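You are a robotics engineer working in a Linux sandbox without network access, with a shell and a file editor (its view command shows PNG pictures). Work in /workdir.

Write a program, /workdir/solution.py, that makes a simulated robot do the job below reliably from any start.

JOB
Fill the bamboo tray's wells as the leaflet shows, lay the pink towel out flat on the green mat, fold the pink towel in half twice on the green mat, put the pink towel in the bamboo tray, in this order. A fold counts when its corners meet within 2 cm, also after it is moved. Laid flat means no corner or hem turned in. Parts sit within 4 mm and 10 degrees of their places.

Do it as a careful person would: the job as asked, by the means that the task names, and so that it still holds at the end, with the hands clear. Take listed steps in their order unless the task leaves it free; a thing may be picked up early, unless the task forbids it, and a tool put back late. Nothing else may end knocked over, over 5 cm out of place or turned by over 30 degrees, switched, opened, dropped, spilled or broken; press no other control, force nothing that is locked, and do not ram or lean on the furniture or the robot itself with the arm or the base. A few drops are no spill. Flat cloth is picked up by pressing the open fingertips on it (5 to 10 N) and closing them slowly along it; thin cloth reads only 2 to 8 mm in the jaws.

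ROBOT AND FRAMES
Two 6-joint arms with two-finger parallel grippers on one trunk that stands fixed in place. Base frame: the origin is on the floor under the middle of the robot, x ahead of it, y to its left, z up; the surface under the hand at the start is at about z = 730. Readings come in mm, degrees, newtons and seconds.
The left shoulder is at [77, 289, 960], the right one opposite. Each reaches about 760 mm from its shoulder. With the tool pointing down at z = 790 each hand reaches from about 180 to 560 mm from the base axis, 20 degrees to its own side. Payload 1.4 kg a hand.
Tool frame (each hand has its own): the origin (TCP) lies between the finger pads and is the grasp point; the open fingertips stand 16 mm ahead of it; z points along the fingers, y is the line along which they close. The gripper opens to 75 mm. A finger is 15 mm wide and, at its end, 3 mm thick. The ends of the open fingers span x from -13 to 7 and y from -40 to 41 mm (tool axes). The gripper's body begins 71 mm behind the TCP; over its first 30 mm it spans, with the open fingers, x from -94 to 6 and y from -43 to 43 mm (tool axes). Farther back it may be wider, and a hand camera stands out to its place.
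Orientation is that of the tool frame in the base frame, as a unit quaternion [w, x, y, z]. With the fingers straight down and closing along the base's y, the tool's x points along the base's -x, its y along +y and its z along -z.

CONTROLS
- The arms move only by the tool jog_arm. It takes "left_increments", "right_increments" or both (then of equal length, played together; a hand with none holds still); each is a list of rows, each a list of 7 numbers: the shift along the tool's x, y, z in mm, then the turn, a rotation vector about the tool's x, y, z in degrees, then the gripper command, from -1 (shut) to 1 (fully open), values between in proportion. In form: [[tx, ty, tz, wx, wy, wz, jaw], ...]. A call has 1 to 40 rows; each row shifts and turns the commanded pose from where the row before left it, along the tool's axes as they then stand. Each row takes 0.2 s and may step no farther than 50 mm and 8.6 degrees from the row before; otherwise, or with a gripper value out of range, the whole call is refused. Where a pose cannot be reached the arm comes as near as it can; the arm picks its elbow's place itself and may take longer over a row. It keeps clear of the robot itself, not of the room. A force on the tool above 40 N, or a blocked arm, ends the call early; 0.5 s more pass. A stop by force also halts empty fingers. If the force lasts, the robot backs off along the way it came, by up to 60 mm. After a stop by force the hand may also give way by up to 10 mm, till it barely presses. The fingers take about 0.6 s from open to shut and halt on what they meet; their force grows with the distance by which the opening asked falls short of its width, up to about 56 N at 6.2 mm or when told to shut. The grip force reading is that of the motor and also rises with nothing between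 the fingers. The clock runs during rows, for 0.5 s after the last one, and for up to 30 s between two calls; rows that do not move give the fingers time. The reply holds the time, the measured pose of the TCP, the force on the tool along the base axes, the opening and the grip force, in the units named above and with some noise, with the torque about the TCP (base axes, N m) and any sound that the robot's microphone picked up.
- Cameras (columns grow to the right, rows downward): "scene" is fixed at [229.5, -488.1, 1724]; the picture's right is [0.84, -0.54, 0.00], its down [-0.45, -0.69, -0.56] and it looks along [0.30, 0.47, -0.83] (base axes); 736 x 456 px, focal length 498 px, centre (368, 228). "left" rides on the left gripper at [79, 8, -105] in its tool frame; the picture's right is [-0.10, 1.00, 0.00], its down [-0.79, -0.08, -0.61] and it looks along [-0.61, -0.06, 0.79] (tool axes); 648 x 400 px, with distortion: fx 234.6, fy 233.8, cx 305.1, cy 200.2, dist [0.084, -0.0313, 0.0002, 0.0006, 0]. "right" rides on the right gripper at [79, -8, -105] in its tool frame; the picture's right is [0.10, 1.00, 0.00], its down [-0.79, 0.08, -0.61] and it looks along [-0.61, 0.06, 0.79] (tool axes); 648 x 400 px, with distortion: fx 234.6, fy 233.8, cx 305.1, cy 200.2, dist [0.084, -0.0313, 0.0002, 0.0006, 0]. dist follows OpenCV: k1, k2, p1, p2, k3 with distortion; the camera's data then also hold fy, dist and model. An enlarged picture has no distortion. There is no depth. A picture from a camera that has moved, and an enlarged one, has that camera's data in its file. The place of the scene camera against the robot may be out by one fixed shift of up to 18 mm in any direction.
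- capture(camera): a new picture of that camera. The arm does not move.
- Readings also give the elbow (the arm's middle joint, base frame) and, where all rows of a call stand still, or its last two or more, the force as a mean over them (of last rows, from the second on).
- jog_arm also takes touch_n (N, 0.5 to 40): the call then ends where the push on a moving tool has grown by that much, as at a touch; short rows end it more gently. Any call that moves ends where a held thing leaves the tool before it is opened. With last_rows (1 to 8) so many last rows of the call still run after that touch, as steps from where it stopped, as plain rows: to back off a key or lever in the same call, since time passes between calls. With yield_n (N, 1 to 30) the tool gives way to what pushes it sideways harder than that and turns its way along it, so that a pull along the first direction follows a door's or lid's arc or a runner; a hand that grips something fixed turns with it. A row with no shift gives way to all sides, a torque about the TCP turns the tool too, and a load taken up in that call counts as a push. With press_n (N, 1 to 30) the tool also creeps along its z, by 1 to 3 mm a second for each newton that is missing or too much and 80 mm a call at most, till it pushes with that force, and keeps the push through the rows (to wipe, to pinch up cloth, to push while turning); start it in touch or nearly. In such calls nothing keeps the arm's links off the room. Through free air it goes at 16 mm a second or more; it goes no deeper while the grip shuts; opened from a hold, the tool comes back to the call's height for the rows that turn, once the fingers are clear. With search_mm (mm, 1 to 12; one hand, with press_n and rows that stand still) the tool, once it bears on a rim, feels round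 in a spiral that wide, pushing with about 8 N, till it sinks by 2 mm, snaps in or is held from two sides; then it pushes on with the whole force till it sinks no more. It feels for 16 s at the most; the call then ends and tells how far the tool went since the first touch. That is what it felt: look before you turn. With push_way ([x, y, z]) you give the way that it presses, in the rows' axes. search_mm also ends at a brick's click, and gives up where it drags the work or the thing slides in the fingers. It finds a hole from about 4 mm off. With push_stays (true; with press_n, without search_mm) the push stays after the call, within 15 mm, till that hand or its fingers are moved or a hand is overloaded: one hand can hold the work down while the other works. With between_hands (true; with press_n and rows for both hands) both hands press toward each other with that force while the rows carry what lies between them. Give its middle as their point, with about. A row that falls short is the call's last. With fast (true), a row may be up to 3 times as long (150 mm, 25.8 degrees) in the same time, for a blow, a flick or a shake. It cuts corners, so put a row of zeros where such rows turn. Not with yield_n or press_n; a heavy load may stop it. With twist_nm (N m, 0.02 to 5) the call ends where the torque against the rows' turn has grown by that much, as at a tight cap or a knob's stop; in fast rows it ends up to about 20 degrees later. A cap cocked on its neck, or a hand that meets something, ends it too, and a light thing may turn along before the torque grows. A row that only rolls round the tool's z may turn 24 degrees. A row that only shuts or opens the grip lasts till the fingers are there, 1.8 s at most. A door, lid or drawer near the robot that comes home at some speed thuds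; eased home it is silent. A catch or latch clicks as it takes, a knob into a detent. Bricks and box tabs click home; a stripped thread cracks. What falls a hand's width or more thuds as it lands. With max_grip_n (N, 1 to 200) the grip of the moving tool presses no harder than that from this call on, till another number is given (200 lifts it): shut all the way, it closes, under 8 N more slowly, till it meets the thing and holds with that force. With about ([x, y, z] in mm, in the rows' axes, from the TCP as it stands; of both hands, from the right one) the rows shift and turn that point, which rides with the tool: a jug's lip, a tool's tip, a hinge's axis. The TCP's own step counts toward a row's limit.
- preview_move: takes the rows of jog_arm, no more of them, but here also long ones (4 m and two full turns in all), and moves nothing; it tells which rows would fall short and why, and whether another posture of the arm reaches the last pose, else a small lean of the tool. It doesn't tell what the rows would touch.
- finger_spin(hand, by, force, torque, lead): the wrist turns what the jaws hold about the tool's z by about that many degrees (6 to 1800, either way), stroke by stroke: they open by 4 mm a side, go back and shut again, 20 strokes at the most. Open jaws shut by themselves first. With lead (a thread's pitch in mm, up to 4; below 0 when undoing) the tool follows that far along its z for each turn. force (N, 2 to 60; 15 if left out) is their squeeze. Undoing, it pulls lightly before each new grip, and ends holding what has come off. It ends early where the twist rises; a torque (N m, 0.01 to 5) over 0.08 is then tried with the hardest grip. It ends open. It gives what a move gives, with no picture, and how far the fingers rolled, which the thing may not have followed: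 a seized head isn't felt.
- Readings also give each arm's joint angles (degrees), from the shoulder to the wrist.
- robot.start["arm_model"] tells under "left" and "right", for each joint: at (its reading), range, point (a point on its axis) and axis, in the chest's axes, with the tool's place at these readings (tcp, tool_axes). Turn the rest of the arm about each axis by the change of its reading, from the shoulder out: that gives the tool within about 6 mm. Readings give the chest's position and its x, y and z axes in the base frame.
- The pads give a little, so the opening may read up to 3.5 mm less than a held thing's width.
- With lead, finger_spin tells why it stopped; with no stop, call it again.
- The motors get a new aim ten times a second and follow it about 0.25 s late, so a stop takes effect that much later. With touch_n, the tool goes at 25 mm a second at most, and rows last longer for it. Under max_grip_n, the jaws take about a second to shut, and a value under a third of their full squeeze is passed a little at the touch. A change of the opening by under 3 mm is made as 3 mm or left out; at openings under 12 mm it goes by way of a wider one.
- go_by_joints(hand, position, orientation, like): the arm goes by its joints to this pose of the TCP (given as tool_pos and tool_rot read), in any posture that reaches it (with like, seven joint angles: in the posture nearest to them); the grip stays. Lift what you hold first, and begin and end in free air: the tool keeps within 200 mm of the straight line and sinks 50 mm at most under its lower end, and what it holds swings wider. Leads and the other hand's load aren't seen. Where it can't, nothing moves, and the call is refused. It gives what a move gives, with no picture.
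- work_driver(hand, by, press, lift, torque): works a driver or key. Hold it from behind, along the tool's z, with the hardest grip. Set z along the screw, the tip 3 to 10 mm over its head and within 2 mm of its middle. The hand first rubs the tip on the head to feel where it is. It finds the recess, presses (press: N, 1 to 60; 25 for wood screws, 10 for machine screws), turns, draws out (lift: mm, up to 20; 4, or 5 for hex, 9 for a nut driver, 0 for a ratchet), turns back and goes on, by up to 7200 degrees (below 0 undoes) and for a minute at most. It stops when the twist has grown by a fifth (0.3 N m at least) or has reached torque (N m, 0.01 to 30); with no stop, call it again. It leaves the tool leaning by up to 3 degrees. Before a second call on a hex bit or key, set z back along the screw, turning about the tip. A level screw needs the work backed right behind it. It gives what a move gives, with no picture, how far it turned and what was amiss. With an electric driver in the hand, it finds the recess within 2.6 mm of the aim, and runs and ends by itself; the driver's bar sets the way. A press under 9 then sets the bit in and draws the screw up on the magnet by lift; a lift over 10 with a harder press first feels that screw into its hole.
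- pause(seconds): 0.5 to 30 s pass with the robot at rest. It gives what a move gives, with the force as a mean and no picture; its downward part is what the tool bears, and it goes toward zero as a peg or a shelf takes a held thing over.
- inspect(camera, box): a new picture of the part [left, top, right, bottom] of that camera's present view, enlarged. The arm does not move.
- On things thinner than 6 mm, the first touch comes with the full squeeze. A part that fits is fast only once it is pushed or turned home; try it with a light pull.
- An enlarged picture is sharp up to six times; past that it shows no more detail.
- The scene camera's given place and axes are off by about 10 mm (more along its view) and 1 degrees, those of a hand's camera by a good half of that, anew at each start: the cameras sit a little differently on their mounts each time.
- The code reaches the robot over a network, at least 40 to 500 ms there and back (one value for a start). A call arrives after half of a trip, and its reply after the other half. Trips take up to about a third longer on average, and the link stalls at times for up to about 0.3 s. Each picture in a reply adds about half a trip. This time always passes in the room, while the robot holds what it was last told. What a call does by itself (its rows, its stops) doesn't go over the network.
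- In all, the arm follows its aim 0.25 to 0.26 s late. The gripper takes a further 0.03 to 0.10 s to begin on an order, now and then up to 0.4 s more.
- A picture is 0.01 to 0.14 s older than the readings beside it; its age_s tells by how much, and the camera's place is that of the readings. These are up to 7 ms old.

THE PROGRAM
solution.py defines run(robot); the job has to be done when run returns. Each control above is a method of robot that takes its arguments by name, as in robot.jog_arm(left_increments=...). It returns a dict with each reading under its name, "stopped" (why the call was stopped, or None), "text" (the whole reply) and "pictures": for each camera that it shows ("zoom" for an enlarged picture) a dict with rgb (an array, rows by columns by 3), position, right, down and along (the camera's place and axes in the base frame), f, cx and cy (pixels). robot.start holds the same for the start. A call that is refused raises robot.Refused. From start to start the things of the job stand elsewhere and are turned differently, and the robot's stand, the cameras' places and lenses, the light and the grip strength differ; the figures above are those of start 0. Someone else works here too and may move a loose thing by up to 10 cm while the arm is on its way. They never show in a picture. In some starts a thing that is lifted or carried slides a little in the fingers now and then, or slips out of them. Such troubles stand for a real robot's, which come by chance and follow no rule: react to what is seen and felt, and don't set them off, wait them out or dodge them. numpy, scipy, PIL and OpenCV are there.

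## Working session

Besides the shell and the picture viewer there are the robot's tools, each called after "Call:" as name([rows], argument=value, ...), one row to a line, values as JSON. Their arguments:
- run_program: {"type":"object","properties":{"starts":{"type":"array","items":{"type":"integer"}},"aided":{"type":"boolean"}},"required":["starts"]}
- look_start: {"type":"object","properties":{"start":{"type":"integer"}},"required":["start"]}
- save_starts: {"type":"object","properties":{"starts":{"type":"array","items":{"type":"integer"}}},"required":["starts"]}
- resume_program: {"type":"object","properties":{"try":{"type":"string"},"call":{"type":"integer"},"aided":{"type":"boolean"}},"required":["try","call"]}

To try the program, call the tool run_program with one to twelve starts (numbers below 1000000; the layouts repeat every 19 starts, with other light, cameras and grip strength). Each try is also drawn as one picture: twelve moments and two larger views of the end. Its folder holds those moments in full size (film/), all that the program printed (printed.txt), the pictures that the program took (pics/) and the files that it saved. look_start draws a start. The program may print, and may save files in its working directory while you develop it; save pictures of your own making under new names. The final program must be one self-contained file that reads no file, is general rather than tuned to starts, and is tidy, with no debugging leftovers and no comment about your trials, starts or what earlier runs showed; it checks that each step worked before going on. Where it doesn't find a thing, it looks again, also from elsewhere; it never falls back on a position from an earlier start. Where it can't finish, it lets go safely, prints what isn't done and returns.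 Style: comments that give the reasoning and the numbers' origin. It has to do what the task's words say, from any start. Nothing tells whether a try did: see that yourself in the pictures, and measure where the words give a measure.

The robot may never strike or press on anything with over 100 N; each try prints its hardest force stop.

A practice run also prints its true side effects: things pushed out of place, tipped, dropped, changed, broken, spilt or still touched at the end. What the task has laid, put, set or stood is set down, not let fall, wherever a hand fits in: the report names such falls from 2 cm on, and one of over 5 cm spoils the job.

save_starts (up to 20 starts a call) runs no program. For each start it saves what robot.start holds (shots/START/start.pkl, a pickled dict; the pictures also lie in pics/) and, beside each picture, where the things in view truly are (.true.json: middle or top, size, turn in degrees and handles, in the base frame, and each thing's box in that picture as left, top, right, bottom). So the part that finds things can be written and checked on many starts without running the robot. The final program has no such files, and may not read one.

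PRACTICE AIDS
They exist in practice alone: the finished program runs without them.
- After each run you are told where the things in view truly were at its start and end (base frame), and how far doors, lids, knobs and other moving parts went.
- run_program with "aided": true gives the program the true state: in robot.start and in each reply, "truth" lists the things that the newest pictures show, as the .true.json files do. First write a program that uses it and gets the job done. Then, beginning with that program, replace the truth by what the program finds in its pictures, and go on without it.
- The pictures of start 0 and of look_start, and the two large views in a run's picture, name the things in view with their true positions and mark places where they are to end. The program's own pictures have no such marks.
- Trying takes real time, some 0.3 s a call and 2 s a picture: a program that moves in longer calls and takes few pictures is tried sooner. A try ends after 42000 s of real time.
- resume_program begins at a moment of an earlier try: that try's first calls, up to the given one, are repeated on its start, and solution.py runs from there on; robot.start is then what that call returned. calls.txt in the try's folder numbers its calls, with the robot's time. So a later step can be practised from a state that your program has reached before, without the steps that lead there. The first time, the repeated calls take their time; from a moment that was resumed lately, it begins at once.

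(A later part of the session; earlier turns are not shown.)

```bash
cd /workdir && sed -n '/^def footprint/,/^# Folding it/p' p6_102.txt; cat qs.py; python qs.py 095; python qs.py 102; python qs.py 101
```

```text
def footprint(work):
    return to_base(work, [(u, v, MAT_Z) for u in np.linspace(0, TOWEL_SHORT, 7)
                          for v in np.linspace(-TOWEL_LONG / 2, TOWEL_LONG / 2, 7)])


def work_frame(rig):
    """The near hem lies 25 mm inside the mat, and no nearer than x = 258, where a hand's camera
    would meet the robot's beam. With the middle at y = 145 the left hand reaches the towel's right
    end to fold it and the right hand its middle to take it away; the tray may force it leftward."""
    mat = rig.calibration.mat
    u, v, _ = from_base(mat, (258, 145, 0))
    for v in np.arange(min(v, MAT_HALF[1] - 235), MAT_HALF[1] - 225, 5):
        work = to_base(mat, (max(u, 25 - MAT_HALF[0]), v, 0)) + mat[2] * Z
        if tray_gap(rig, footprint(work)) > 15:
            break
    return work


def plan_tip(rig, hand, tip, outward):
    """A heap's tip is pinched across its bisector, with the hand facing `outward` or the heap; in
    the latter case it is pitched forward, to keep the fingers' sloping backs off the heap."""
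    return plan_pinch(rig, hand, tip.point + 22 * tip.inward,
                      bearing(tip.inward) + 180 * outward, 80, 0 if outward else 20)


def pinch_tip(rig, cloth, tip, plan):
    """A tip that slips from between the fingers is tried again farther in, with a wider bite."""
    return any(pinch(rig, cloth, plan._replace(point=plan.point + more * tip.inward), 40 + 2 * more, 8, 60)
               for more in (0, 8))


def plan_hem_end(rig, hand, cloth, tip, way, outward):
    """The end of a hem that runs that way from the tip is pinched with the jaws closing along the
    hem, 30 mm from the corner. Squeezed on the bias, the weave would shear instead of rising."""
    way = max([unit(way), *tip.sides], key=lambda side: side @ unit(way) + 0.06 * (side @ unit(way) < 0.9999))
    inside = np.cross(way, Z) * SIDE[hand] * (1 if outward else -1)
    a, b = ((cloth.outline[length(cloth.outline - tip.point) < 70] - tip.point) @ axis for axis in (way, inside))
    a, b = a.min() + BITE[0], min(b[abs(a - a.min() - BITE[0]) < 15], default=0)
    # Pitched forward, a fingertip bears on its rear edge, 10 mm behind its middle.
    return plan_pinch(rig, hand, tip.point + a * way + (b + (8 if outward else 18)) * inside,
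                      bearing(inside) + 180 * outward, 30, 15)


def tow_goal(rig, hand, start, work, side, inset=40):
    """Where a corner is towed to: along the near hem's place to the left (side 1) or the right,
    by 340 mm if the mat, the tray and the arm's reach allow."""
    goals = to_base(work, [(max(inset, 293 - work[0]), side * v, MAT_Z) for v in range(100, 340, 10)])
    for goal, farther in zip(goals, goals[1:]):
        if (length(goal - start) > 340 or tray_gap(rig, [farther]) < 35
                or abs(from_base(rig.calibration.mat, farther)[1]) > MAT_HALF[1] - 30
                or length((farther - ARM_BASE[hand])[:2]) > 500):
            break
    return goal


def tow(rig, hand, goal, work):
    """Draws a held corner low over the mat and leaves it at the goal. That pulls the heap out and
    straightens the hem from this corner to the next."""
    start, side = tip_of(rig, hand), np.sign(from_base(work, goal)[1])
    axes = attitude(work[2] - side * (90 if side == SIDE[hand] else 35), 15)
    # Bowing toward the robot, the way draws the heap's far end into reach.
    bend = vec(goal[0], (start[1] + goal[1]) / 2, MAT_Z + 70)
    if bring(rig, {hand: [(bend, axes), (goal + 45 * Z - 25 * side * Y, axes), (goal + 12 * Z, axes)]},
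             130, rest=1):
        let_go(rig, [hand], 36)


def spread(rig, work, outward):
    """Lifts the towel by the held ends of a long hem and lays it down with the same face up,
    dragging it a little so that it comes to lie smooth. The hem that is held ends as the far one
    if the hands face `outward`."""
    def way(*stages):
        # The hem is taut at this span: at each end 42 mm of it are in the jaws or beyond them.
        return {hand: [(to_base(work, (TOWEL_SHORT + 25 - u if outward else u, SIDE[hand] * (TOWEL_LONG / 2 - BITE[2]), MAT_Z + z)),
                        attitude(work[2], 15, SIDE[hand] * roll)) for u, z, roll in stages] for hand in HANDS}

    # The hanging hem is to touch down 50 mm beyond its place, if the leaflet leaves room for that.
    far = TOWEL_SHORT + 50
    if rig.leaflet is not None and not outward:
        foot = from_base(work, to_base(rig.leaflet, [(0, v, 0) for v in np.linspace(-1, 1, 15) * LEAFLET_HALF]))
        far = max(TOWEL_SHORT, min([far] + [u - 25 for u, v, _ in foot if abs(v) < TOWEL_LONG / 2 + 30]))
    note("SPREAD", outward, far, BITE, TOUCH[0])  # DEV
    if (raise_cloth(rig, HANDS, 50)
            and bring(rig, way((170, TOWEL_SHORT + 35, 0), (far, TOWEL_SHORT + 20, 0)), 130, rest=2)
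            and dev_span(rig, "hang")  # DEV
            and bring(rig, way(*dev_touch(far), (45, 42, 12), (15, 16, 18)), 130, rest=1)):
        dev_span(rig, "laid")  # DEV
        return let_go(rig, HANDS, 40)
    # If one corner has slipped out, the other is towed aside, so that it does not end in a heap.
    for hand in HANDS:
        if holds_cloth(rig, hand) and not holds_cloth(rig, other(hand)):
            rig.travel({other(hand): rest_pose(other(hand))})
            tow(rig, hand, tow_goal(rig, hand, at_height(work, MAT_Z), work, SIDE[hand]), work)


def lay_out(rig, cloth, work, tried, side=None):
    """One move toward a flat towel: both hands spread it if they can take the ends of a long hem;
    otherwise one hand tows the tip that is most like a corner. `tried` holds the places pinched so
    far: they are avoided, and the more there are, the less likely a hem will do."""
    def staleness(*tips):
        return 12 * sum(length(tip.point - point) < 50 for tip in tips for point in tried)

    hems, options = long_hems(cloth), []
    dev_choose()  # DEV
    for score, *tips in hems[:4]:
        way = tips[0].point - tips[1].point
        score -= staleness(*tips)
        if score > max(-45 - 8 * len(tried), hems[0][0] - 70) and length(way) > 320 and abs(bearing(way) - 90) < 70:
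            outward = np.cross(way, cloth.outline.mean(0) - tips[1].point)[2] > 0
            plans = [plan_hem_end(rig, hand, cloth, tip, -SIDE[hand] * way, outward) for hand, tip in zip(HANDS, tips)]
            note("PAIR", score, *[tip.point for tip in tips], outward, [p.cost for p in plans])  # DEV
            cost = sum(plan.cost for plan in plans)
            if cost < 110:
                options.append((cost / 2 - score - 300 * (outward == side), tips, plans, outward))
    if options:
        _, tips, plans, outward = min(options, key=lambda option: option[0])
        tried += [tip.point for tip in tips]
        rig.travel({"right": rest_pose("right")})
        if all(any(pinch(rig, cloth, plan, opening, 8, 70) for opening in BITE[1]) for plan in plans):
            spread(rig, work, outward)
        return
    # A corner is sharp and sticks far out. It should go a long way, and away from the heap.
    for tip, (hand, side) in itertools.product(cloth.tips(), (("right", -1), ("left", -1), ("left", 1))):
        goal = tow_goal(rig, hand, tip.point, work, side, np.clip(170 - from_base(work, cloth.outline.mean(0))[0], 40, 120))
        cost = (tip.blunt + staleness(tip) - length(cloth.outline - tip.point).max()
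                + max(0, 340 - length(goal - tip.point))**2 / 300 + 25 * (hand == "left") + 25 * (side > 0)
                - 70 * unit(goal - tip.point) @ unit(tip.point - cloth.outline.mean(0)))
        if not near_other(hand, tip.point):
            options += [(cost + plan.cost / 2, tip, plan, goal)
                        for plan in (plan_tip(rig, hand, tip, outward) for outward in (False, True))]
    cost, tip, plan, goal = min(options, key=lambda option: option[0], default=[math.inf] * 4)
    if cost == math.inf:
        raise Trouble("no hand can reach a corner of the towel")
    note("TOW", plan.hand, plan.point, goal, bearing(-plan.axes[:, 0]))  # DEV
    tried.append(tip.point)
    rig.travel({other(plan.hand): rest_pose(other(plan.hand))})
    if pinch_tip(rig, cloth, tip, plan) and raise_cloth(rig, [plan.hand], 40):
        tow(rig, plan.hand, goal, work)


# ---------------------------------------------------------------------------------------------
# Folding it and putting it away
"""qs.py run...: one line per fold attempt"""
import re,glob,sys
for f in sorted(sum((glob.glob(f'runs/{r}_*/log.txt') for r in sys.argv[1:]),[])):
    L=open(f).read().split('\n'); out=f.split('/')[1][2:].replace('start','')
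    for l in L:
        t=l.split(' ',2)[-1]
        q=lambda:' '.join(f'{a},{b}' for a,b,c in re.findall(r'\((-?\d+), (-?\d+), (-?\d+)\)',t)[1:])+' m'+t.split('max ')[1]
        if t.startswith('VAR'): out+=' '+t[4:].replace('skew ','k')
        elif t.startswith('PAIR'): pass
        elif t.startswith('TOW '): out+=' T'
        elif t.startswith('SPREAD'): out+=' '+('O' if 'True' in t else 'I')
        elif t.startswith('HEAD'): out+=' H'+t.split()[1]+':'
        elif t.startswith('SCRAMBLE'): out+=' |'+t.split()[1]
        elif t.startswith('SLIPPED'): out+='slip'
        elif t.startswith('RIM'): out+=' rim'
        elif t.startswith('FLAT'): out+='*'
        elif t.startswith('LEAN'): out+=' |F'
        elif t.startswith('F1'): out+=' '+','.join(t.split()[1:])
        elif t.startswith('W '): out+=' w'+t.split()[1]
        elif t.startswith('Q unrolled'): out+=' |U '+q()
        elif t.startswith('Q before'): out+=' |B '+q()
        elif t.startswith('Q free'): out+=' |T '+q()
        elif t.startswith('GAP'): out+=' g'+t.split()[1]
        elif t.startswith('UNDO'): out+=' ||undo'+t.split()[2]+t.split()[3]
        elif t.startswith('OPEN'): out+=' O'
        elif t.startswith('ONE'): out+=' ONE'
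        elif t.startswith('SHEET 0'): out+=' '+t.split()[3]
        elif t.startswith('TROUBLE'): out+=' !'
    print(out)
5_19 k0 36 T 59 110 114 |F -1,-11 2,-5 w8.6 |U -1,-10 3,-3 -11,1 m15 |B -3,-10 1,-5 -16,-3 m17 w11.0 |T 11,-5 13,-1 -1,1 m14
5_20 k0 31 T 63 65 114 |F -3,11 0,-8 w6.8 |U 0,-7 0,-2 -10,6 m16 |B 0,-7 0,-2 -14,4 m17 w11.8 |T -14,0 2,3 -8,10 m16
5_21 k5 35 T 63 114 |F 0,-9 4,-6 w4.0 |U 0,-9 -186,-27 -33,0 m188 T 33 T 33 T 32 T 32 T 32 T 46 T 27 T
5_22 k5
5_23 k5 34 T 60 116 |F 4,-11 10,-2 w6.4 |U 4,-10 -1,-7 -7,-4 m13 |B 3,-11 -4,-10 -11,-7 m15 w11.7 |T 11,-6 7,-6 3,-1 m13
5_26 k0 30 T 63 115 |F -8,17 6,-7 w5.9 |U 6,-8 -9,14 -1,1 m27 |B 5,-8 -15,9 -2,0 m26 w10.8 |T 7,-3 2,8 -11,18 m28
5_27 k0 34 T 62 114 |F 3,-7 7,-6 w8.1 |U 2,-7 -11,6 1,2 m18 |B 2,-8 -15,2 1,1 m21 w12.9 |T -15,1 2,8 -11,11 m18
5_30 k5 34 T 68 113 114 |F 3,-11 8,-7 58 58 57 59 58 T 54 48
5_31 k0 32 T 59 114 |F -2,-8 5,-6 w7.9 |U -2,-8 -13,3 3,2 m16 |B -4,-7 -17,-1 0,0 m17 w11.2 |T 9,-2 13,2 0,5 m13
5_32 k5 31 T 59 T 73 115 113 |F -8,13 4,-6 w6.2 |U 4,-6 -3,-5 -10,6 m18 |B 3,-8 -5,-6 -17,2 m22 w10.6 |T 12,-9 6,-7 -4,-5 m16
5_33 k0 32 T 62 115 |F -2,-11 4,-8 w7.2 |U -1,-10 2,-4 -13,0 m15 |B -3,-10 0,-6 -17,-3 m17 w13.2 |T 1,-6 1,-7 -16,-4 m17
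5_36 k0 33 T 73 114 114 |F 0,-16 2,-12 w6.8 |U 0,-14 -6,-11 -14,1 m21 |B 0,-15 -6,-12 -21,-5 m23 w11.0 |T -5,-17 -1,-7 -11,0 m18
2_42
2_45 30 T 63 O 116* O 116* I 113* |F -4,-15 1,-10 w8.0 |U -5,-15 19,0 -4,3 m28 g22.7 ||undo3.5[70] 53 I 117* |F 3,-7 -3,-10 w6.5 |U -3,-9 6,3 -7,4 m15 g13.4 ||undo3.0[70] 51 I 114 114 O 114* |F 1,-10 0,-21 w7.5 |U 2,21 2,12 -15,15 m21 |B 4,22 1,9 -17,12 m23 w11.5 |T -6,22 -1,14 -16,15 m23 g13.8
2_47 30 T 59 O 52 63 O 115* O 115* O 114* |F -1,15 0,-8 w7.7 |U 0,-7 5,-12 -8,-3 m16 g14.9 ||undo6.1[40] 53 I 61 O 59 O 60 O 62 O 61 I 50 O 77 I 112* |F 0,-14 -6,-14 w10.2 |U -7,-12 -6,-10 -25,-2 m25 |B -6,-12 -7,-11 -30,-4 m30 w11.6 |T 4,-11 -3,-10 -21,-12 m25 g2.2
2_48 35 T 55 O 108 I 88 O 115* 114* I 102 I 92 O 114* |F 0,-9 4,-9 w6.7 |U 0,-9 -3,-3 -11,4 m17 g15.9 ||undo2.3[40] 51 I 92 O 116* |F 5,-9 -4,-8 w7.2 |U -4,-7 24,6 3,13 m31 |B -4,-7 23,5 1,9 m29 w10.6 |T -11,-12 14,-2 -2,10 m27 g3.5
2_50 32 T 62 O 114* I 115* O 115* |F 0,-6 4,-8 w7.0 |U -1,-7 0,-7 -12,-2 m13 g0.1 ||undo3.4[70] 51 I 113* |F -1,-13 1,-7 w7.6 |U 0,-7 26,3 4,11 m28 g22.2 ||undo4.2[40] 50 I 58 O 67 I 112* |F -2,-18 0,-7 w8.1 |U 1,-6 -1,1 -14,17 m27 |B 0,-7 -3,-1 -20,10 m26 w12.0 |T 2,-4 -1,1 -15,15 m25 g5.2
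2_51 30 T 60 O 107 106 106 O
2_52 32 T 63 T 38 T 43 T 45 T 40 T 42 T 49 T 51 T 56 56 56 56 T 56 I 72 O 116* O 116* I 112 T 74 T 73 T 45 T 48 T 41 T 45 T
2_53 31 T 61 O 116* I 109 O 114* I 115* |F 3,-12 5,-10 w6.8 |U 2,-12 7,-7 -10,-3 m17 g16.5 ||undo3.6[70] 51 I 116* |F 4,-6 -2,-9 w7.6 |U 22,13 -2,-8 3,18 m32 g19.5 ||undo2.3[70] 51 I 114 115* |F -3,-14 3,-9 w7.6 |U -5,-14 22,-7 -3,-3 m27 |B 20,-7 -4,-14 -7,-7 m27 w11.9 |T -24,6 -26,-5 -18,2 m26 g14.7
2_54 30 T 63 O 114* I 115* I 107 O 102 I 114* |F -1,-5 -3,-8 w8.5 |U -2,-6 6,-3 -11,0 m17 g16.2 ||undo3.8[70] 52 I 110 I 111 O 114* |F -2,-12 3,-8 w6.5 |U -3,-12 -10,-6 -19,0 m20 g18.4 ||undo3.8[40] 49 I 69 T 39 T 46 T 46 T 49 T 48 T 51 O 101 O
2_55 33 T 71 O 113* I 115* O 114* |F -1,-8 2,-6 w7.2 |U -1,-7 0,-6 -17,-4 m17 g16.7 ||undo10.3[40] 27 ||undo11.3[40] 27 ||undo7.3[40] 53 O 55 O 43 T 49 O 59 I 111 O 114* |F -3,-9 0,-14 w7.5 |U -3,-8 25,-4 3,-8 m28 ||undo7.2[40] 39 O 69 I 112 113 I 114* |F 3,-8 -2,-10 w7.2 |U -1,-10 7,-3 -10,2 m18
2_56 35 T 74 O 115 I 105 T 66 T 69 T 68 T 69 T 69 T 37 T 36 T 53 T 55 T 74 O 116* I 106 I 87 T 59 T 55 T 75 O 86 O 91 O 97 O 115* I
2_58 31 T 58 60 T 41 T 52 T 63 O 77 T 77 T 62 T 44 T 41 T 43 T 54 T 49 T 63 64 O 72 O 72 O 72 O 74 T 66 T 76 O 73 T 65Traceback (most recent call last):
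  File "/workdir/qs.py", line 24, in <module>
    elif t.startswith('UNDO'): out+=' ||undo'+t.split()[2]+t.split()[3]
                                                           ~~~~~~~~~^^^
IndexError: list index out of range
```

```bash
cd /workdir && cat t59.py; python t59.py 2>&1 | cut -c1-190; cat off.py
```

```text
"""flip: where the left end is before / shut / END / unrolled, against the outcome"""
import pickle,glob,sys,numpy as np,re
from lib import *
def corners(k):
    for t in k['truth']:
        if t['name']=='pink towel' and 'own_corners' in t: return np.array(t['own_corners'],float)
def matc(k):
    for t in k['truth']:
        if t['name']=='green mat' and 'top' in t: return np.array(t['top'],float)
rows=[]
for r in sys.argv[1:]:
  for f in sorted(glob.glob(f'runs/{r}_*/kept.pkl')):
    K=pickle.load(open(f,'rb')); log=open(f.replace('kept.pkl','log.txt')).read().split('\n')
    for i,k in enumerate(K):
        if k['tag']=='end':
            u=next((x for x in K[i:] if x['tag']=='unrolled'),None)
            s=next(x for x in K[i::-1] if x['tag']=='shut'); b=next(x for x in K[i::-1] if x['tag']=='cloth')
            if u is None: continue
            mat=k['state'][Calibration.MAT]; cal=lambda k:to_base(mat,corners(k)-at_height(matc(k),0))
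            B,S,C,U=cal(b),cal(s),cal(k),cal(u); o=np.argsort(C[:,2]); L1,L2=o[:2]
            if U[L1,2]>U[L2,2]: L1,L2=L2,L1
            L3,L4=sorted(o[2:],key=lambda j:U[j,2])
            if B[L3,2]<B[L4,2]: L3,L4=L4,L3
            t=k['tip']; t0=s['tip']
            W=next(l for l in log if re.match(r'#\d+ \d+s W ',l) and int(l.split()[0][1:])>=k['n'])
            fin=next(l for l in log[log.index(W)::-1] if '  jog' in l); 
            first=next(l for l in log if l.startswith(f"#{k['n']-1} ") and '  jog' in l)
            py=lambda l:float(re.search(r' l \[([^\]]*)\]',l).group(1).split(',')[1])
            d=py(fin)-py(first); y=lambda A:(A[L1,1]+A[L2,1])/2
            row=[y(S)-y(B),y(C)-y(B),y(U)-y(B),t0[1]-(B[L3,1]+B[L4,1])/2,y(C)-t[1],d,U[L3,1]-t[1]-d,U[L4,1]-t[1]-d,U[L3,1]-y(U),U[L4,1]-y(U)]
            rows.append(row); print(f.split('/')[1][1:].replace('start',''),'w',s['width'],k['width'],'left end moved: shut %4.0f END %4.0f U %4.0f | inset %3.0f | end-tip %3.0f last move %3.0f | flap %3.0f %3.0f | out %3.0f %3.0f'%tuple(row))
"""offline rig and cloth from a run"""
import pickle,numpy as np,lib
from lib import *
from kv import kept,folder
def rig_at(run,call):
    S=pickle.load(open(folder(run)+'/states.pkl','rb')); st=dict(S[max(k for k in S if k<=call)])
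    rig=Rig.__new__(Rig); rig.calibration=Calibration.__new__(Calibration); rig.calibration.__dict__.update(st.pop('cal')); rig.__dict__.update(st); return rig
def cloth_of(p):
    c=Cloth.__new__(Cloth); c.outline=p.outline; c.area=p.area; c.z=p.outline[0,2]; c.mat=p.state[Calibration.MAT].copy(); return c
def cloth_at(run,call): return cloth_of([p for p in kept(run) if p.tag=='cloth' and p.n<=call][-1])
lib.BITE=[32,(44,54),42]
```

```bash
cd /workdir && cat p3_move.py
```

```text
# ---------------------------------------------------------------------------------------------
# Moving. All poses here are true ones; the calibration turns them into the robot's own.
# ---------------------------------------------------------------------------------------------

# How far friction leaves each joint behind its command, measured on moves through free air.
LAG = vec(0.08, 0.28, 0.2, 0.42, 0.35, 0.42)
ROW_SECONDS, ROWS_A_CALL = 0.2, 40
FULL_OPENING = 75.0
PARTS_TOP = 816.0  # no part stands higher, in the tray or in its well
# The hand's bulk in tool axes, from the job's text: fingertips, the corners of the gripper's
# body with its rails, the camera, and the wrist's motors.
HAND_POINTS = np.array(
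    [(x, y, 16) for x in (-13, 7) for y in (-12, 12)]
    + [(x, y, z) for x in (-94, 6) for y in (-55, 55) for z in (-71, -101)]
    + [(x, y, z) for x in (62, 102) for y in (-28, 28) for z in (-85, -128)]
    + [(-44 + x, y, -180) for x, y in ((-70, 0), (70, 0), (0, -70), (0, 70))], float)


def eased(count):
    """`count` fractions up to 1 that speed up over the first two rows and slow down over the last
    three, so that the soft joints do not overshoot and what hangs in the hand does not swing."""
    k = np.arange(count)
    speed = np.minimum(1, np.minimum((k + 1) / 2.5, (count - k) / 3.5))
    return np.cumsum(speed) / speed.sum()


class Rig:
    """The robot, with what is known about it and the table."""

    def __init__(self, robot):
        self.robot = robot
        self.calibration = Calibration(robot.start)
        self.leaflet = None
        self.standing = [(0, 0, *TRAY_HALF)]  # where parts stand in the tray: u, v and half sizes
        self.missed = collections.defaultdict(list)  # for each part, where it was sought in vain
        self.joints, self.width, self.jaw, self.aim = {}, {}, {}, {}
        self._read(robot.start)
        for hand in HANDS:
            self.aim[hand] = self.joints[hand]
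            self.jaw[hand] = min(self.width[hand] + 0.5, FULL_OPENING)

    def _read(self, reply):
        self.reply = reply
        for hand in HANDS:
            if hand + "_tool_pos" in reply:
                self.joints[hand] = inverse(hand, vec(*reply[hand + "_tool_pos"]),
                                            from_quaternion(reply[hand + "_tool_rot"]))
                self.width[hand] = reply[hand + "_width"]

    def pose(self, hand):
        return forward(hand, self.joints[hand] + self.calibration.offsets(hand))

    def joints_for(self, hand, place, axes):
        return inverse(hand, place, axes) - self.calibration.offsets(hand)

    def room(self, hand, place, axes):
        """How freely the hand can take this pose: the least of its joints' room (degrees) and of
        half its distance (mm) from the things around. Below zero it can't."""
        q = self.joints_for(hand, place, axes)
        if joint_room(q) < 0:
            return joint_room(q)
        points = place + HAND_POINTS @ axes.T
        # The robot keeps its hands off the beam by its own readings, and 11 mm farther than here.
        read_place, read_axes = forward(hand, q)
        both = np.vstack([points, read_place + HAND_POINTS @ read_axes.T - 11 * X])
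        gaps = [np.maximum(both[:, 0] - BEAM_FRONT - 15, both[:, 2] - BEAM_TOP - 10).min(),
                points[4:, 2].min() - MAT_Z - 8]
        # It does not keep the camera off the shoulder and the upper arm, 55 mm in radius.
        upper_arm = UPPER_ARM * (turn(Z * q[0]) @ turn(Y * q[1]))[:, 2]
        from_shoulder = points - ARM_BASE[hand]
        part = np.clip(from_shoulder @ upper_arm / UPPER_ARM**2, 0, 1)
        gaps.append(length(from_shoulder - part[:, None] * upper_arm).min() - 80)
        if self.leaflet is not None:
            # It leans back by about 25 degrees and is 265 mm high; 15 mm are kept from it.
            u, v, z = from_base(self.leaflet, points).T
            gaps.append(np.max([0.4 * (z - MAT_Z) - u, abs(v) - LEAFLET_HALF,
                                z - MAT_Z - 265], 0).min() - 15)
        u, v, z = from_base(self.calibration.tray, points[4:]).T
        for at_u, at_v, half_u, half_v, top in [(0, 0, *TRAY_HALF, RACK_Z)] + [
                (*box, PARTS_TOP) for box in self.standing]:
            gaps.append(np.max([abs(u - at_u) - half_u, abs(v - at_v) - half_v, z - top], 0).min() - 6)
        return min(joint_room(q), min(gaps) / 2)

    def _rows(self, hand, joint_rows, openings):
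        """jog_arm rows that lead the joints through these angles. Each joint is commanded ahead
        by its lag, to the side that it moves to. Also gives how far each joint last went one way."""
        before = self.joints[hand]
        lead, run = self.aim[hand] - before, np.zeros(6)
        place, axes = forward(hand, before + lead)
        rows = []
        for q, opening in zip(joint_rows, openings):
            step = q - before
            run = np.where(step * run < 0, 0, run) + step
            lead = lead + (LAG * np.sign(step) - lead) * (1 - np.exp(-abs(step) / 0.2))
            new_place, new_axes = forward(hand, q + lead)
            rows.append([*((new_place - place) @ axes), *turn_vector(axes.T @ new_axes),
                         2 * opening / FULL_OPENING - 1])
            before, place, axes = q, new_place, new_axes
        self.aim[hand], self.jaw[hand] = before + lead, openings[-1]
        return [[round(float(number), 4) for number in row] for row in rows], run

    def play(self, joint_rows, openings=None, rest=0, **options):
        """Runs rows of joint angles for one hand or both, then `rest` still rows. `openings`
        gives a hand's opening in mm, as one number or one for each row. True if nothing stopped it."""
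        rows, runs = {}, {}
        for hand, qs in joint_rows.items():
            opening = np.broadcast_to((openings or {}).get(hand, self.jaw[hand]), len(qs))
            rows[hand], runs[hand] = self._rows(hand, [*qs] + [qs[-1]] * rest,
                                                [*opening] + [opening[-1]] * rest)
        for first in range(0, len(qs) + rest, ROWS_A_CALL):
            self._read(self.robot.jog_arm(**{hand + "_increments": some[first:first + ROWS_A_CALL]
                                             for hand, some in rows.items()}, **options))
            if self.reply["stopped"]:
                break
        # The command itself is not reported. After a stop or a press it is where the hand is;
        # otherwise a joint that has been moving shows by how much the reckoning has drifted.
        for hand, run in runs.items():
            lead, due = self.aim[hand] - self.joints[hand], LAG * np.sign(run)
            lead = np.where(abs(run) > 1, due + np.clip((lead - due) / 2, -LAG, LAG),
                            np.clip(lead, -1.5 * LAG, 1.5 * LAG))
            self.aim[hand] = self.joints[hand] + lead * (not self.reply["stopped"]
                                                         and "press_n" not in options)
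        return not self.reply["stopped"]

    def move(self, paths, speed=150.0, openings=None, rest=0, **options):
        """Leads one hand or both in straight lines through lists of poses, equally many for each.
        `speed` is in mm a second; turning by a degree takes as long as going 5 mm."""
        keys = {hand: [self.pose(hand), *poses] for hand, poses in paths.items()}
        legs = np.max([[max(length(b[0] - a[0]), 5 * length(turn_vector(a[1].T @ b[1])), 1e-3)
                        for a, b in zip(poses, poses[1:])] for poses in keys.values()], 0)
        steady = legs.sum() / (speed * ROW_SECONDS)
        count = math.ceil(steady + min(2.2, 2 * steady))
        phases = np.interp(eased(count) * legs.sum(), np.r_[0, np.cumsum(legs)],
                           range(len(legs) + 1))
        joint_rows = {hand: [] for hand in keys}
        for hand, poses in keys.items():
            for phase in phases:
                leg = min(int(phase), len(legs) - 1)
                (a, a_axes), (b, b_axes), part = poses[leg], poses[leg + 1], phase - leg
                q = self.joints_for(hand, a + part * (b - a),
                                    a_axes @ turn(part * turn_vector(a_axes.T @ b_axes)))
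                if joint_room(q) < min(-3, joint_room(self.joints[hand]) - 1):
                    note("out of reach", hand, a + part * (b - a), q)  # DEV
                    raise Trouble(f"the way is out of the {hand} arm's reach")
                joint_rows[hand].append(q)
        return self.play(joint_rows, openings, rest, **options)

    def _arc(self, hand, goal, count, bulge):
        """Joint angles from here to the goal's, which always stays within reach. The way is lifted
        where it would dip below the lower of its ends, and bulges (outward, upward) in its middle."""
        start, rows = self.joints[hand], []
        floor = min(forward(hand, start)[0][2], forward(hand, goal)[0][2], 900)
        for part in eased(count):
            q = start + part * (goal - start)
            place, axes = forward(hand, q)
            place = at_height(place, max(place[2], floor))
            rows.append(inverse(hand, place + math.sin(math.pi * part)
                                * (bulge[0] * toward(q[0]) + bulge[1] * Z), axes))
        return rows

    def travel(self, goals, openings=None, rest=1):
        """Takes empty hands to poses, each by the first way that has room, or else the roomiest."""
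        ways = {}
        for hand, pose in goals.items():
            goal, options = self.joints_for(hand, *pose), []
            enough = min(0, self.room(hand, *self.pose(hand)), self.room(hand, *pose)) - 1
            for bulge in ((0, 0), (0, 60), (60, 40), (-60, 60), (120, 60), (60, 140), (-60, 140)):
                options.append((min(self.room(hand, *forward(hand, q + self.calibration.offsets(hand)))
                                    for q in self._arc(hand, goal, 20, bulge)), bulge))
                if options[-1][0] >= enough:
                    break
            if len(options) > 1: note("bulge", hand, options)  # DEV
            ways[hand] = goal, max(options)[1]
        for count in range(3, 120):
            joint_rows, longest = {}, 0
            for hand, (goal, bulge) in ways.items():
                joint_rows[hand] = self._arc(hand, goal, count, bulge)
                poses = [forward(hand, q) for q in [self.joints[hand], *joint_rows[hand]]]
                longest = max([longest] + [max(length(b[0] - a[0]) / 44,
                                               length(turn_vector(a[1].T @ b[1])) / 6.8)
                                           for a, b in zip(poses, poses[1:])])
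            if longest <= 1:  # rows stay short of jog_arm's limits, with the lead added
                break
        if not self.play(joint_rows, openings, rest):
            raise Trouble("an arm was stopped on its way: " + self.reply["stopped"])

    def settle(self, goals, within=1.0, tries=4):
        """Corrects until the readings put the fingertips within so many mm of their goals."""
        for _ in range(tries):
            off = {hand: [pose] for hand, pose in goals.items()
                   if length(self.pose(hand)[0] - pose[0]) > within}
            if not off:
                return
            self.move(off, speed=60)

    def shift(self, offsets, speed=100.0, **options):
        """Moves hands by offsets, without turning them."""
        return self.move({hand: [(self.pose(hand)[0] + offset, self.pose(hand)[1])]
                          for hand, offset in offsets.items()}, speed, **options)

    def grip(self, openings, **options):
        """Only opens or shuts: each hand goes through its openings (mm), one a row."""
        openings = {hand: np.atleast_1d(some) for hand, some in openings.items()}
        return self.play({hand: [self.joints[hand]] * len(some) for hand, some in openings.items()},
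                         openings, **options)

    def snap(self, hand, box=None):
        """A picture from a hand's camera; with `box`, that part of it enlarged."""
        if box is None:
            data = self.robot.capture(camera=hand)["pictures"][hand]
        else:
            data = self.robot.inspect(camera=hand, box=[int(b) for b in box])["pictures"]["zoom"]
        return self.calibration.take(data, hand)

    def look(self, hand):
        """A whole picture with the hand itself blacked out, placed by the edges it shows."""
        picture = self.snap(hand)
        picture.rgb[picture.hand_mask(self.width[hand])] = 0
        self.calibration.loosen_tray()
        picture.fitted = self.calibration.observe(picture)
        keep("look", picture)  # DEV
        return picture

    def close_up(self, picture, points, margin):
        """An enlarged picture of the points, from where the whole `picture` was just taken."""
        pixels = picture.project(np.asarray(points))
        low = np.clip(pixels.min(0) - margin, 0, picture.size - 40)
        high = np.clip(pixels.max(0) + margin, low + 40, picture.size)
        close = self.snap(picture.hand, [*low, *high])
        keep("close", close)  # DEV
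        return close


# ---------------------------------------------------------------------------------------------
# The first look round
# ---------------------------------------------------------------------------------------------

SIDE = {"left": 1, "right": -1}
TIPS_BOX = (195, 110, 415, 246)  # holds both open fingertips wherever the camera sits on its mount
# Views for the left hand, mirrored for the right: place, heading, pitch and roll. They are high
# above the table, on its near half, and differ in every joint so that the offsets show.
SURVEY_VIEWS = (((260, 210, 1000), 0, 8, 0), ((330, 330, 990), -50, 10, 12),
                ((300, 170, 960), 35, 5, -12), ((370, 260, 930), -10, 12, 0))
SPARE_VIEWS = (((300, 480, 1000), -20, 12, 0), ((380, 180, 1020), 60, 15, 0))


def mirrored(hand, place, heading, pitch, roll):
    s = SIDE[hand]
    return vec(*place) * (1, s, 1), attitude(s * heading, pitch, s * roll)


def rest_pose(hand):
    """Above the near edge of the table on the hand's own side, out of the other's way."""
    return mirrored(hand, (250, 400, 980), 10, 5, 0)


def fit_best(calibration, part, spread, guesses, pictures, outline):
    """Fits the pictures from each guess of the mat's or the tray's pose. Gives, best first, how
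    many points of that outline fitted and the calibration that goes with it."""
    before, fits = (calibration.state, calibration.cov), []
    for guess in guesses:
        calibration.state, calibration.cov = before[0].copy(), before[1].copy()
        calibration.forget(part, spread, guess)
        fitted = calibration.observe(*pictures)
        fits.append((fitted[outline], calibration.state, calibration.cov))
    calibration.state, calibration.cov = before
    note("fits", guesses, [int(fit[0]) for fit in fits])  # DEV
    return sorted(fits, key=lambda fit: -fit[0])


def adopt(calibration, fit, pictures):
    calibration.state, calibration.cov = fit[1:]
    for picture in pictures:
        calibration.observe(picture)


def fit_mat(rig, pictures):
    """Finds the mat and fits it to the pictures. Uncalibrated views disagree by centimetres, so
    besides the best placement the best one square to the robot is tried, for either hand's views."""
    guesses = [find_mat(pictures, range(-20, 21, 2)), find_mat(pictures, [0])]
    guesses += [find_mat([p for p in pictures if p.hand == hand], [0]) for hand in HANDS]
    guesses = [guess for k, guess in enumerate(guesses)
               if all(length((guess - other) * (1, 1, 6)) > 30 for other in guesses[:k])]
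    best = fit_best(rig.calibration, Calibration.MAT, (25, 25, 3), guesses, pictures, 0)[0]
    found = best[0] > 35 * len(pictures)  # a true fit has 60 points a picture or more
    if found:
        adopt(rig.calibration, best, pictures)
    return found


def fit_tray(rig, pictures):
    """Finds the tray anew and fits it to the pictures. The end with the wells is the one at which
    clearly more of their rims fit."""
    pose = find_tray(pictures)
    if pose is None:
        return False
    best, other = fit_best(rig.calibration, Calibration.TRAY, (15, 15, 4),
                           [pose, pose - 180 * Z], pictures, 2)
    found = best[0] > 30 + 1.5 * other[0]
    if found:
        adopt(rig.calibration, best, pictures)
    return found


def refit_tray(rig, pictures):
    """Fits a tray that has been shifted. Its wells may be filled by now, so the end that has them
    is taken to point about as it did."""
    pose = find_tray(pictures)
    if pose is not None:
        pose[2] = rig.calibration.tray[2] + wrap(pose[2] - rig.calibration.tray[2], 180)
        best, = fit_best(rig.calibration, Calibration.TRAY, (15, 15, 4), [pose], pictures, 1)
        if best[0] > 30 * len(pictures):
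            adopt(rig.calibration, best, pictures)


def survey(rig):
    """Calibrates both hands and finds the mat, the tray and the leaflet. Gives the pictures."""
    calibration = rig.calibration
    pictures, tip_views, uncalibrated = [], {hand: [] for hand in HANDS}, set(HANDS)
    for number, view in enumerate(SURVEY_VIEWS + SPARE_VIEWS, 1):
        rig.travel({hand: mirrored(hand, *view) for hand in HANDS},
                   {hand: FULL_OPENING for hand in HANDS}, rest=2)
        for hand in HANDS:
            pictures.append(rig.snap(hand))
            if hand in uncalibrated:
                tip_views[hand].append(rig.snap(hand, TIPS_BOX))
        if number < len(SURVEY_VIEWS):
            continue
        for hand in sorted(uncalibrated):
            tips = find_fingertips(tip_views[hand])
            if tips is not None and calibration.fit_fingertips(tip_views[hand][-1], tips):
                uncalibrated.remove(hand)
        for picture in pictures:
            calibration.pose(picture)
            if picture.hand not in uncalibrated:
                picture.rgb[picture.hand_mask(FULL_OPENING)] = 0
        if not uncalibrated and fit_mat(rig, pictures) and fit_tray(rig, pictures):
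            rig.leaflet = find_leaflet(pictures)
            for picture in pictures: keep("survey", picture)  # DEV
            return pictures
    raise Trouble("the fingertips, the mat or the tray could not be made out")


def other(hand):
    return HANDS[hand == "left"]


def near_other(hand, point):
    """Whether a hand over this point would come too near the other one at its rest."""
    return length((point - rest_pose(other(hand))[0])[:2]) < 230


def look_over(rig, points, earlier=(), backs=(30, 110, 190, 270), heights=(380, 310)):
    """Takes an empty hand to where its camera sees the most of the points, as steeply as it can
    and from another side than the earlier pictures did, and gives the picture. The camera may stand
    at these distances back from the points' middle and at these heights over the mat."""
    middle, options = points.mean(0), []
    for hand in HANDS:
        radial = bearing(middle - ARM_BASE[hand])
        mount, mount_axes = rig.calibration.camera_in_tool(hand)
        for swing, back, height in itertools.product((0, -35, 35, -70, 70), backs, heights):
            eye = at_height(middle, MAT_Z + height) - back * toward(radial + swing)
            # The picture is clear of the fingers from the tool's axis to 38 degrees ahead of it.
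            axes = attitude(radial + swing, math.degrees(math.atan2(back, height)) - 19)
            pose = eye - axes @ mount, axes
            if rig.room(hand, *pose) < 3 or near_other(hand, pose[0]):
                continue
            local = (points - eye) @ axes @ mount_axes
            across, down = local[:, 0] / local[:, 2], local[:, 1] / local[:, 2]
            seen = ((abs(across) < 1.1) & (down > -0.76) & ~behind_beam(points, eye)
                    & (down < np.where(abs(across) < 0.15, 0.3, -0.15)))
            fresh = min([length(eye - picture.place) for picture in earlier] + [220]) / 220
            options.append((seen.mean() + 0.6 * fresh - back / 1000 - abs(swing) / 700
                            - length(pose[0] - rig.pose(hand)[0]) / 4000, hand, pose))
    if not options:
        raise Trouble("no camera can be brought over the place to be looked at")
    _, hand, pose = max(options, key=lambda option: option[0])
    rig.travel({hand: pose, other(hand): rest_pose(other(hand))}, {hand: FULL_OPENING}, rest=2)
    return rig.look(hand)
```

```bash
cd /workdir && python t59.py 094 095 101 102 2>&1 | sed 's/left end moved: //' | cut -c1-170
```

```text
94_0 w 9.4 6.5 shut  -15 END  -15 U   -1 | inset  32 | end-tip  62 last move  10 | flap  58  44 | out  -8 -22
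94_10 w 7.0 6.1 shut  -13 END  -13 U    2 | inset  31 | end-tip  62 last move   5 | flap  59  49 | out -12 -22
94_11 w 8.8 7.7 shut  -12 END  -12 U    0 | inset  31 | end-tip  59 last move   5 | flap  58  49 | out  -9 -18
94_14 w 8.2 6.5 shut  -17 END  -18 U  -10 | inset  29 | end-tip  60 last move   9 | flap  55  46 | out  -4 -12
94_7 w 8.2 6.2 shut  -15 END  -15 U   -8 | inset  31 | end-tip  57 last move   4 | flap  63  47 | out   3 -13
94_8 w 8.5 6.5 shut  -11 END  -11 U    2 | inset  29 | end-tip  66 last move  12 | flap  45  51 | out -22 -16
95_19 w 8.9 8.6 shut  -10 END  -10 U    4 | inset  31 | end-tip  58 last move  14 | flap  62  48 | out   3 -11
95_20 w 8.5 6.8 shut  -10 END  -10 U    4 | inset  28 | end-tip  59 last move  12 | flap  51  61 | out -10  -0
95_21 w 6.4 4.0 shut  -15 END  -15 U   -9 | inset  25 | end-tip  56 last move  10 | flap  19 -132 | out -33 -184
95_23 w 9.9 6.4 shut  -13 END  -12 U   -4 | inset  30 | end-tip  51 last move   6 | flap  50  44 | out  -3  -9
95_26 w 6.6 5.9 shut  -10 END  -10 U   -0 | inset  33 | end-tip  56 last move  13 | flap  41  49 | out -12  -4
95_27 w 8.7 8.1 shut  -14 END  -14 U   -7 | inset  29 | end-tip  56 last move   9 | flap  54  42 | out   0 -12
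95_31 w 9.7 7.9 shut  -17 END  -17 U  -12 | inset  28 | end-tip  55 last move   6 | flap  58  42 | out   4 -12
95_32 w 7.0 6.2 shut  -10 END  -10 U    6 | inset  31 | end-tip  58 last move  12 | flap  56  49 | out  -5 -12
95_33 w 8.6 7.2 shut  -10 END  -10 U   -2 | inset  28 | end-tip  58 last move  11 | flap  58  42 | out   2 -13
95_36 w 8.6 6.8 shut  -12 END  -12 U    3 | inset  34 | end-tip  56 last move  14 | flap  51  44 | out  -6 -14
01_38 w 11.6 7.5 shut  -18 END  -18 U   -9 | inset  36 | end-tip  55 last move   8 | flap  66  56 | out   9  -1
01_38 w 11.7 7.4 shut  -18 END  -19 U   -7 | inset  37 | end-tip  55 last move  12 | flap  66  59 | out  11   4
01_39 w 10.0 7.2 shut  -18 END  -18 U  -16 | inset  30 | end-tip  47 last move  -4 | flap  81  63 | out  28  10
01_40 w 9.5 7.4 shut  -18 END  -17 U  -14 | inset  34 | end-tip  54 last move   7 | flap  60  73 | out   8  22
01_40 w 8.4 6.7 shut  -15 END  -16 U   -6 | inset  28 | end-tip  55 last move   9 | flap  59  43 | out   3 -13
01_41 w 8.4 8.0 shut  -25 END  -25 U  -21 | inset  29 | end-tip  48 last move   1 | flap  68  54 | out  17   3
01_41 w 9.6 7.6 shut  -22 END  -19 U  -14 | inset  29 | end-tip  52 last move   6 | flap  64  44 | out  12  -8
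01_43 w 10.8 7.2 shut  -21 END  -19 U   -6 | inset  33 | end-tip  62 last move  14 | flap  71  53 | out  10  -8
01_44 w 11.8 7.6 shut  -17 END  -14 U    2 | inset  34 | end-tip  62 last move  14 | flap  74  60 | out  10  -3
01_46 w 9.1 8.4 shut  -24 END  -23 U  -18 | inset  31 | end-tip  44 last move  -8 | flap  -7 -32 | out -64 -88
01_46 w 9.8 7.0 shut  -22 END  -22 U  -21 | inset  33 | end-tip  45 last move  -1 | flap  68  54 | out  20   7
01_47 w 8.9 7.8 shut  -20 END  -20 U   -4 | inset  30 | end-tip  56 last move  12 | flap  65  46 | out   6 -13
01_49 w 7.3 6.5 shut  -11 END  -11 U    3 | inset  31 | end-tip  63 last move  16 | flap  45  58 | out -17  -4
01_49 w 9.3 8.5 shut  -22 END  -21 U  -13 | inset  34 | end-tip  49 last move   7 | flap  61  53 | out  11   2
02_45 w 9.5 7.8 shut  -25 END  -25 U  -21 | inset  28 | end-tip  44 last move   1 | flap  68  45 | out  22  -1
02_45 w 8.2 6.5 shut  -13 END  -13 U   -6 | inset  26 | end-tip  55 last move  11 | flap  57  44 | out   8  -5
02_45 w 9.0 7.5 shut  -12 END  -12 U   -7 | inset  31 | end-tip  59 last move   3 | flap  62  45 | out   1 -16
02_47 w 8.4 7.6 shut  -14 END  -14 U   -7 | inset  38 | end-tip  52 last move  11 | flap  41  54 | out  -8   5
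02_47 w 10.8 10.1 shut  -11 END  -10 U    3 | inset  33 | end-tip  59 last move  19 | flap  51  32 | out  -2 -22
02_48 w 10.3 6.7 shut  -11 END  -11 U    4 | inset  33 | end-tip  53 last move   8 | flap  57  49 | out  -3 -11
02_48 w 8.5 7.2 shut  -26 END  -26 U  -24 | inset  28 | end-tip  41 last move  -1 | flap  70  49 | out  26   5
02_50 w 10.4 7.0 shut  -12 END  -12 U   -7 | inset  31 | end-tip  52 last move   6 | flap  53  41 | out   1 -12
02_50 w 8.7 7.6 shut  -27 END  -26 U  -24 | inset  25 | end-tip  44 last move   2 | flap  70  48 | out  26   4
02_50 w 10.4 8.1 shut   -9 END   -9 U    7 | inset  32 | end-tip  59 last move  12 | flap  61  46 | out  -2 -16
02_53 w 9.5 6.7 shut  -15 END  -15 U   -6 | inset  28 | end-tip  54 last move   7 | flap  62  45 | out   6 -11
02_53 w 8.8 7.6 shut  -22 END  -21 U  -20 | inset  29 | end-tip  46 last move   0 | flap  68  49 | out  22   3
02_53 w 8.6 7.6 shut  -20 END  -20 U  -15 | inset  23 | end-tip  49 last move   5 | flap  73  48 | out  24  -1
02_54 w 8.8 8.5 shut  -16 END  -16 U   -6 | inset  28 | end-tip  54 last move  10 | flap  60  43 | out   7 -10
02_54 w 8.2 6.5 shut  -11 END  -11 U    5 | inset  30 | end-tip  60 last move  14 | flap  53  43 | out  -9 -18
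02_55 w 8.8 7.0 shut  -13 END  -12 U    8 | inset  29 | end-tip  59 last move  13 | flap  66  49 | out   0 -17
02_55 w 8.1 7.5 shut   -6 END   -4 U   -1 | inset  25 | end-tip  48 last move   1 | flap  77  55 | out  26   4
02_55 w 8.1 7.0 shut  -13 END  -13 U   -6 | inset  31 | end-tip  52 last move  10 | flap  57  40 | out   8  -9
```

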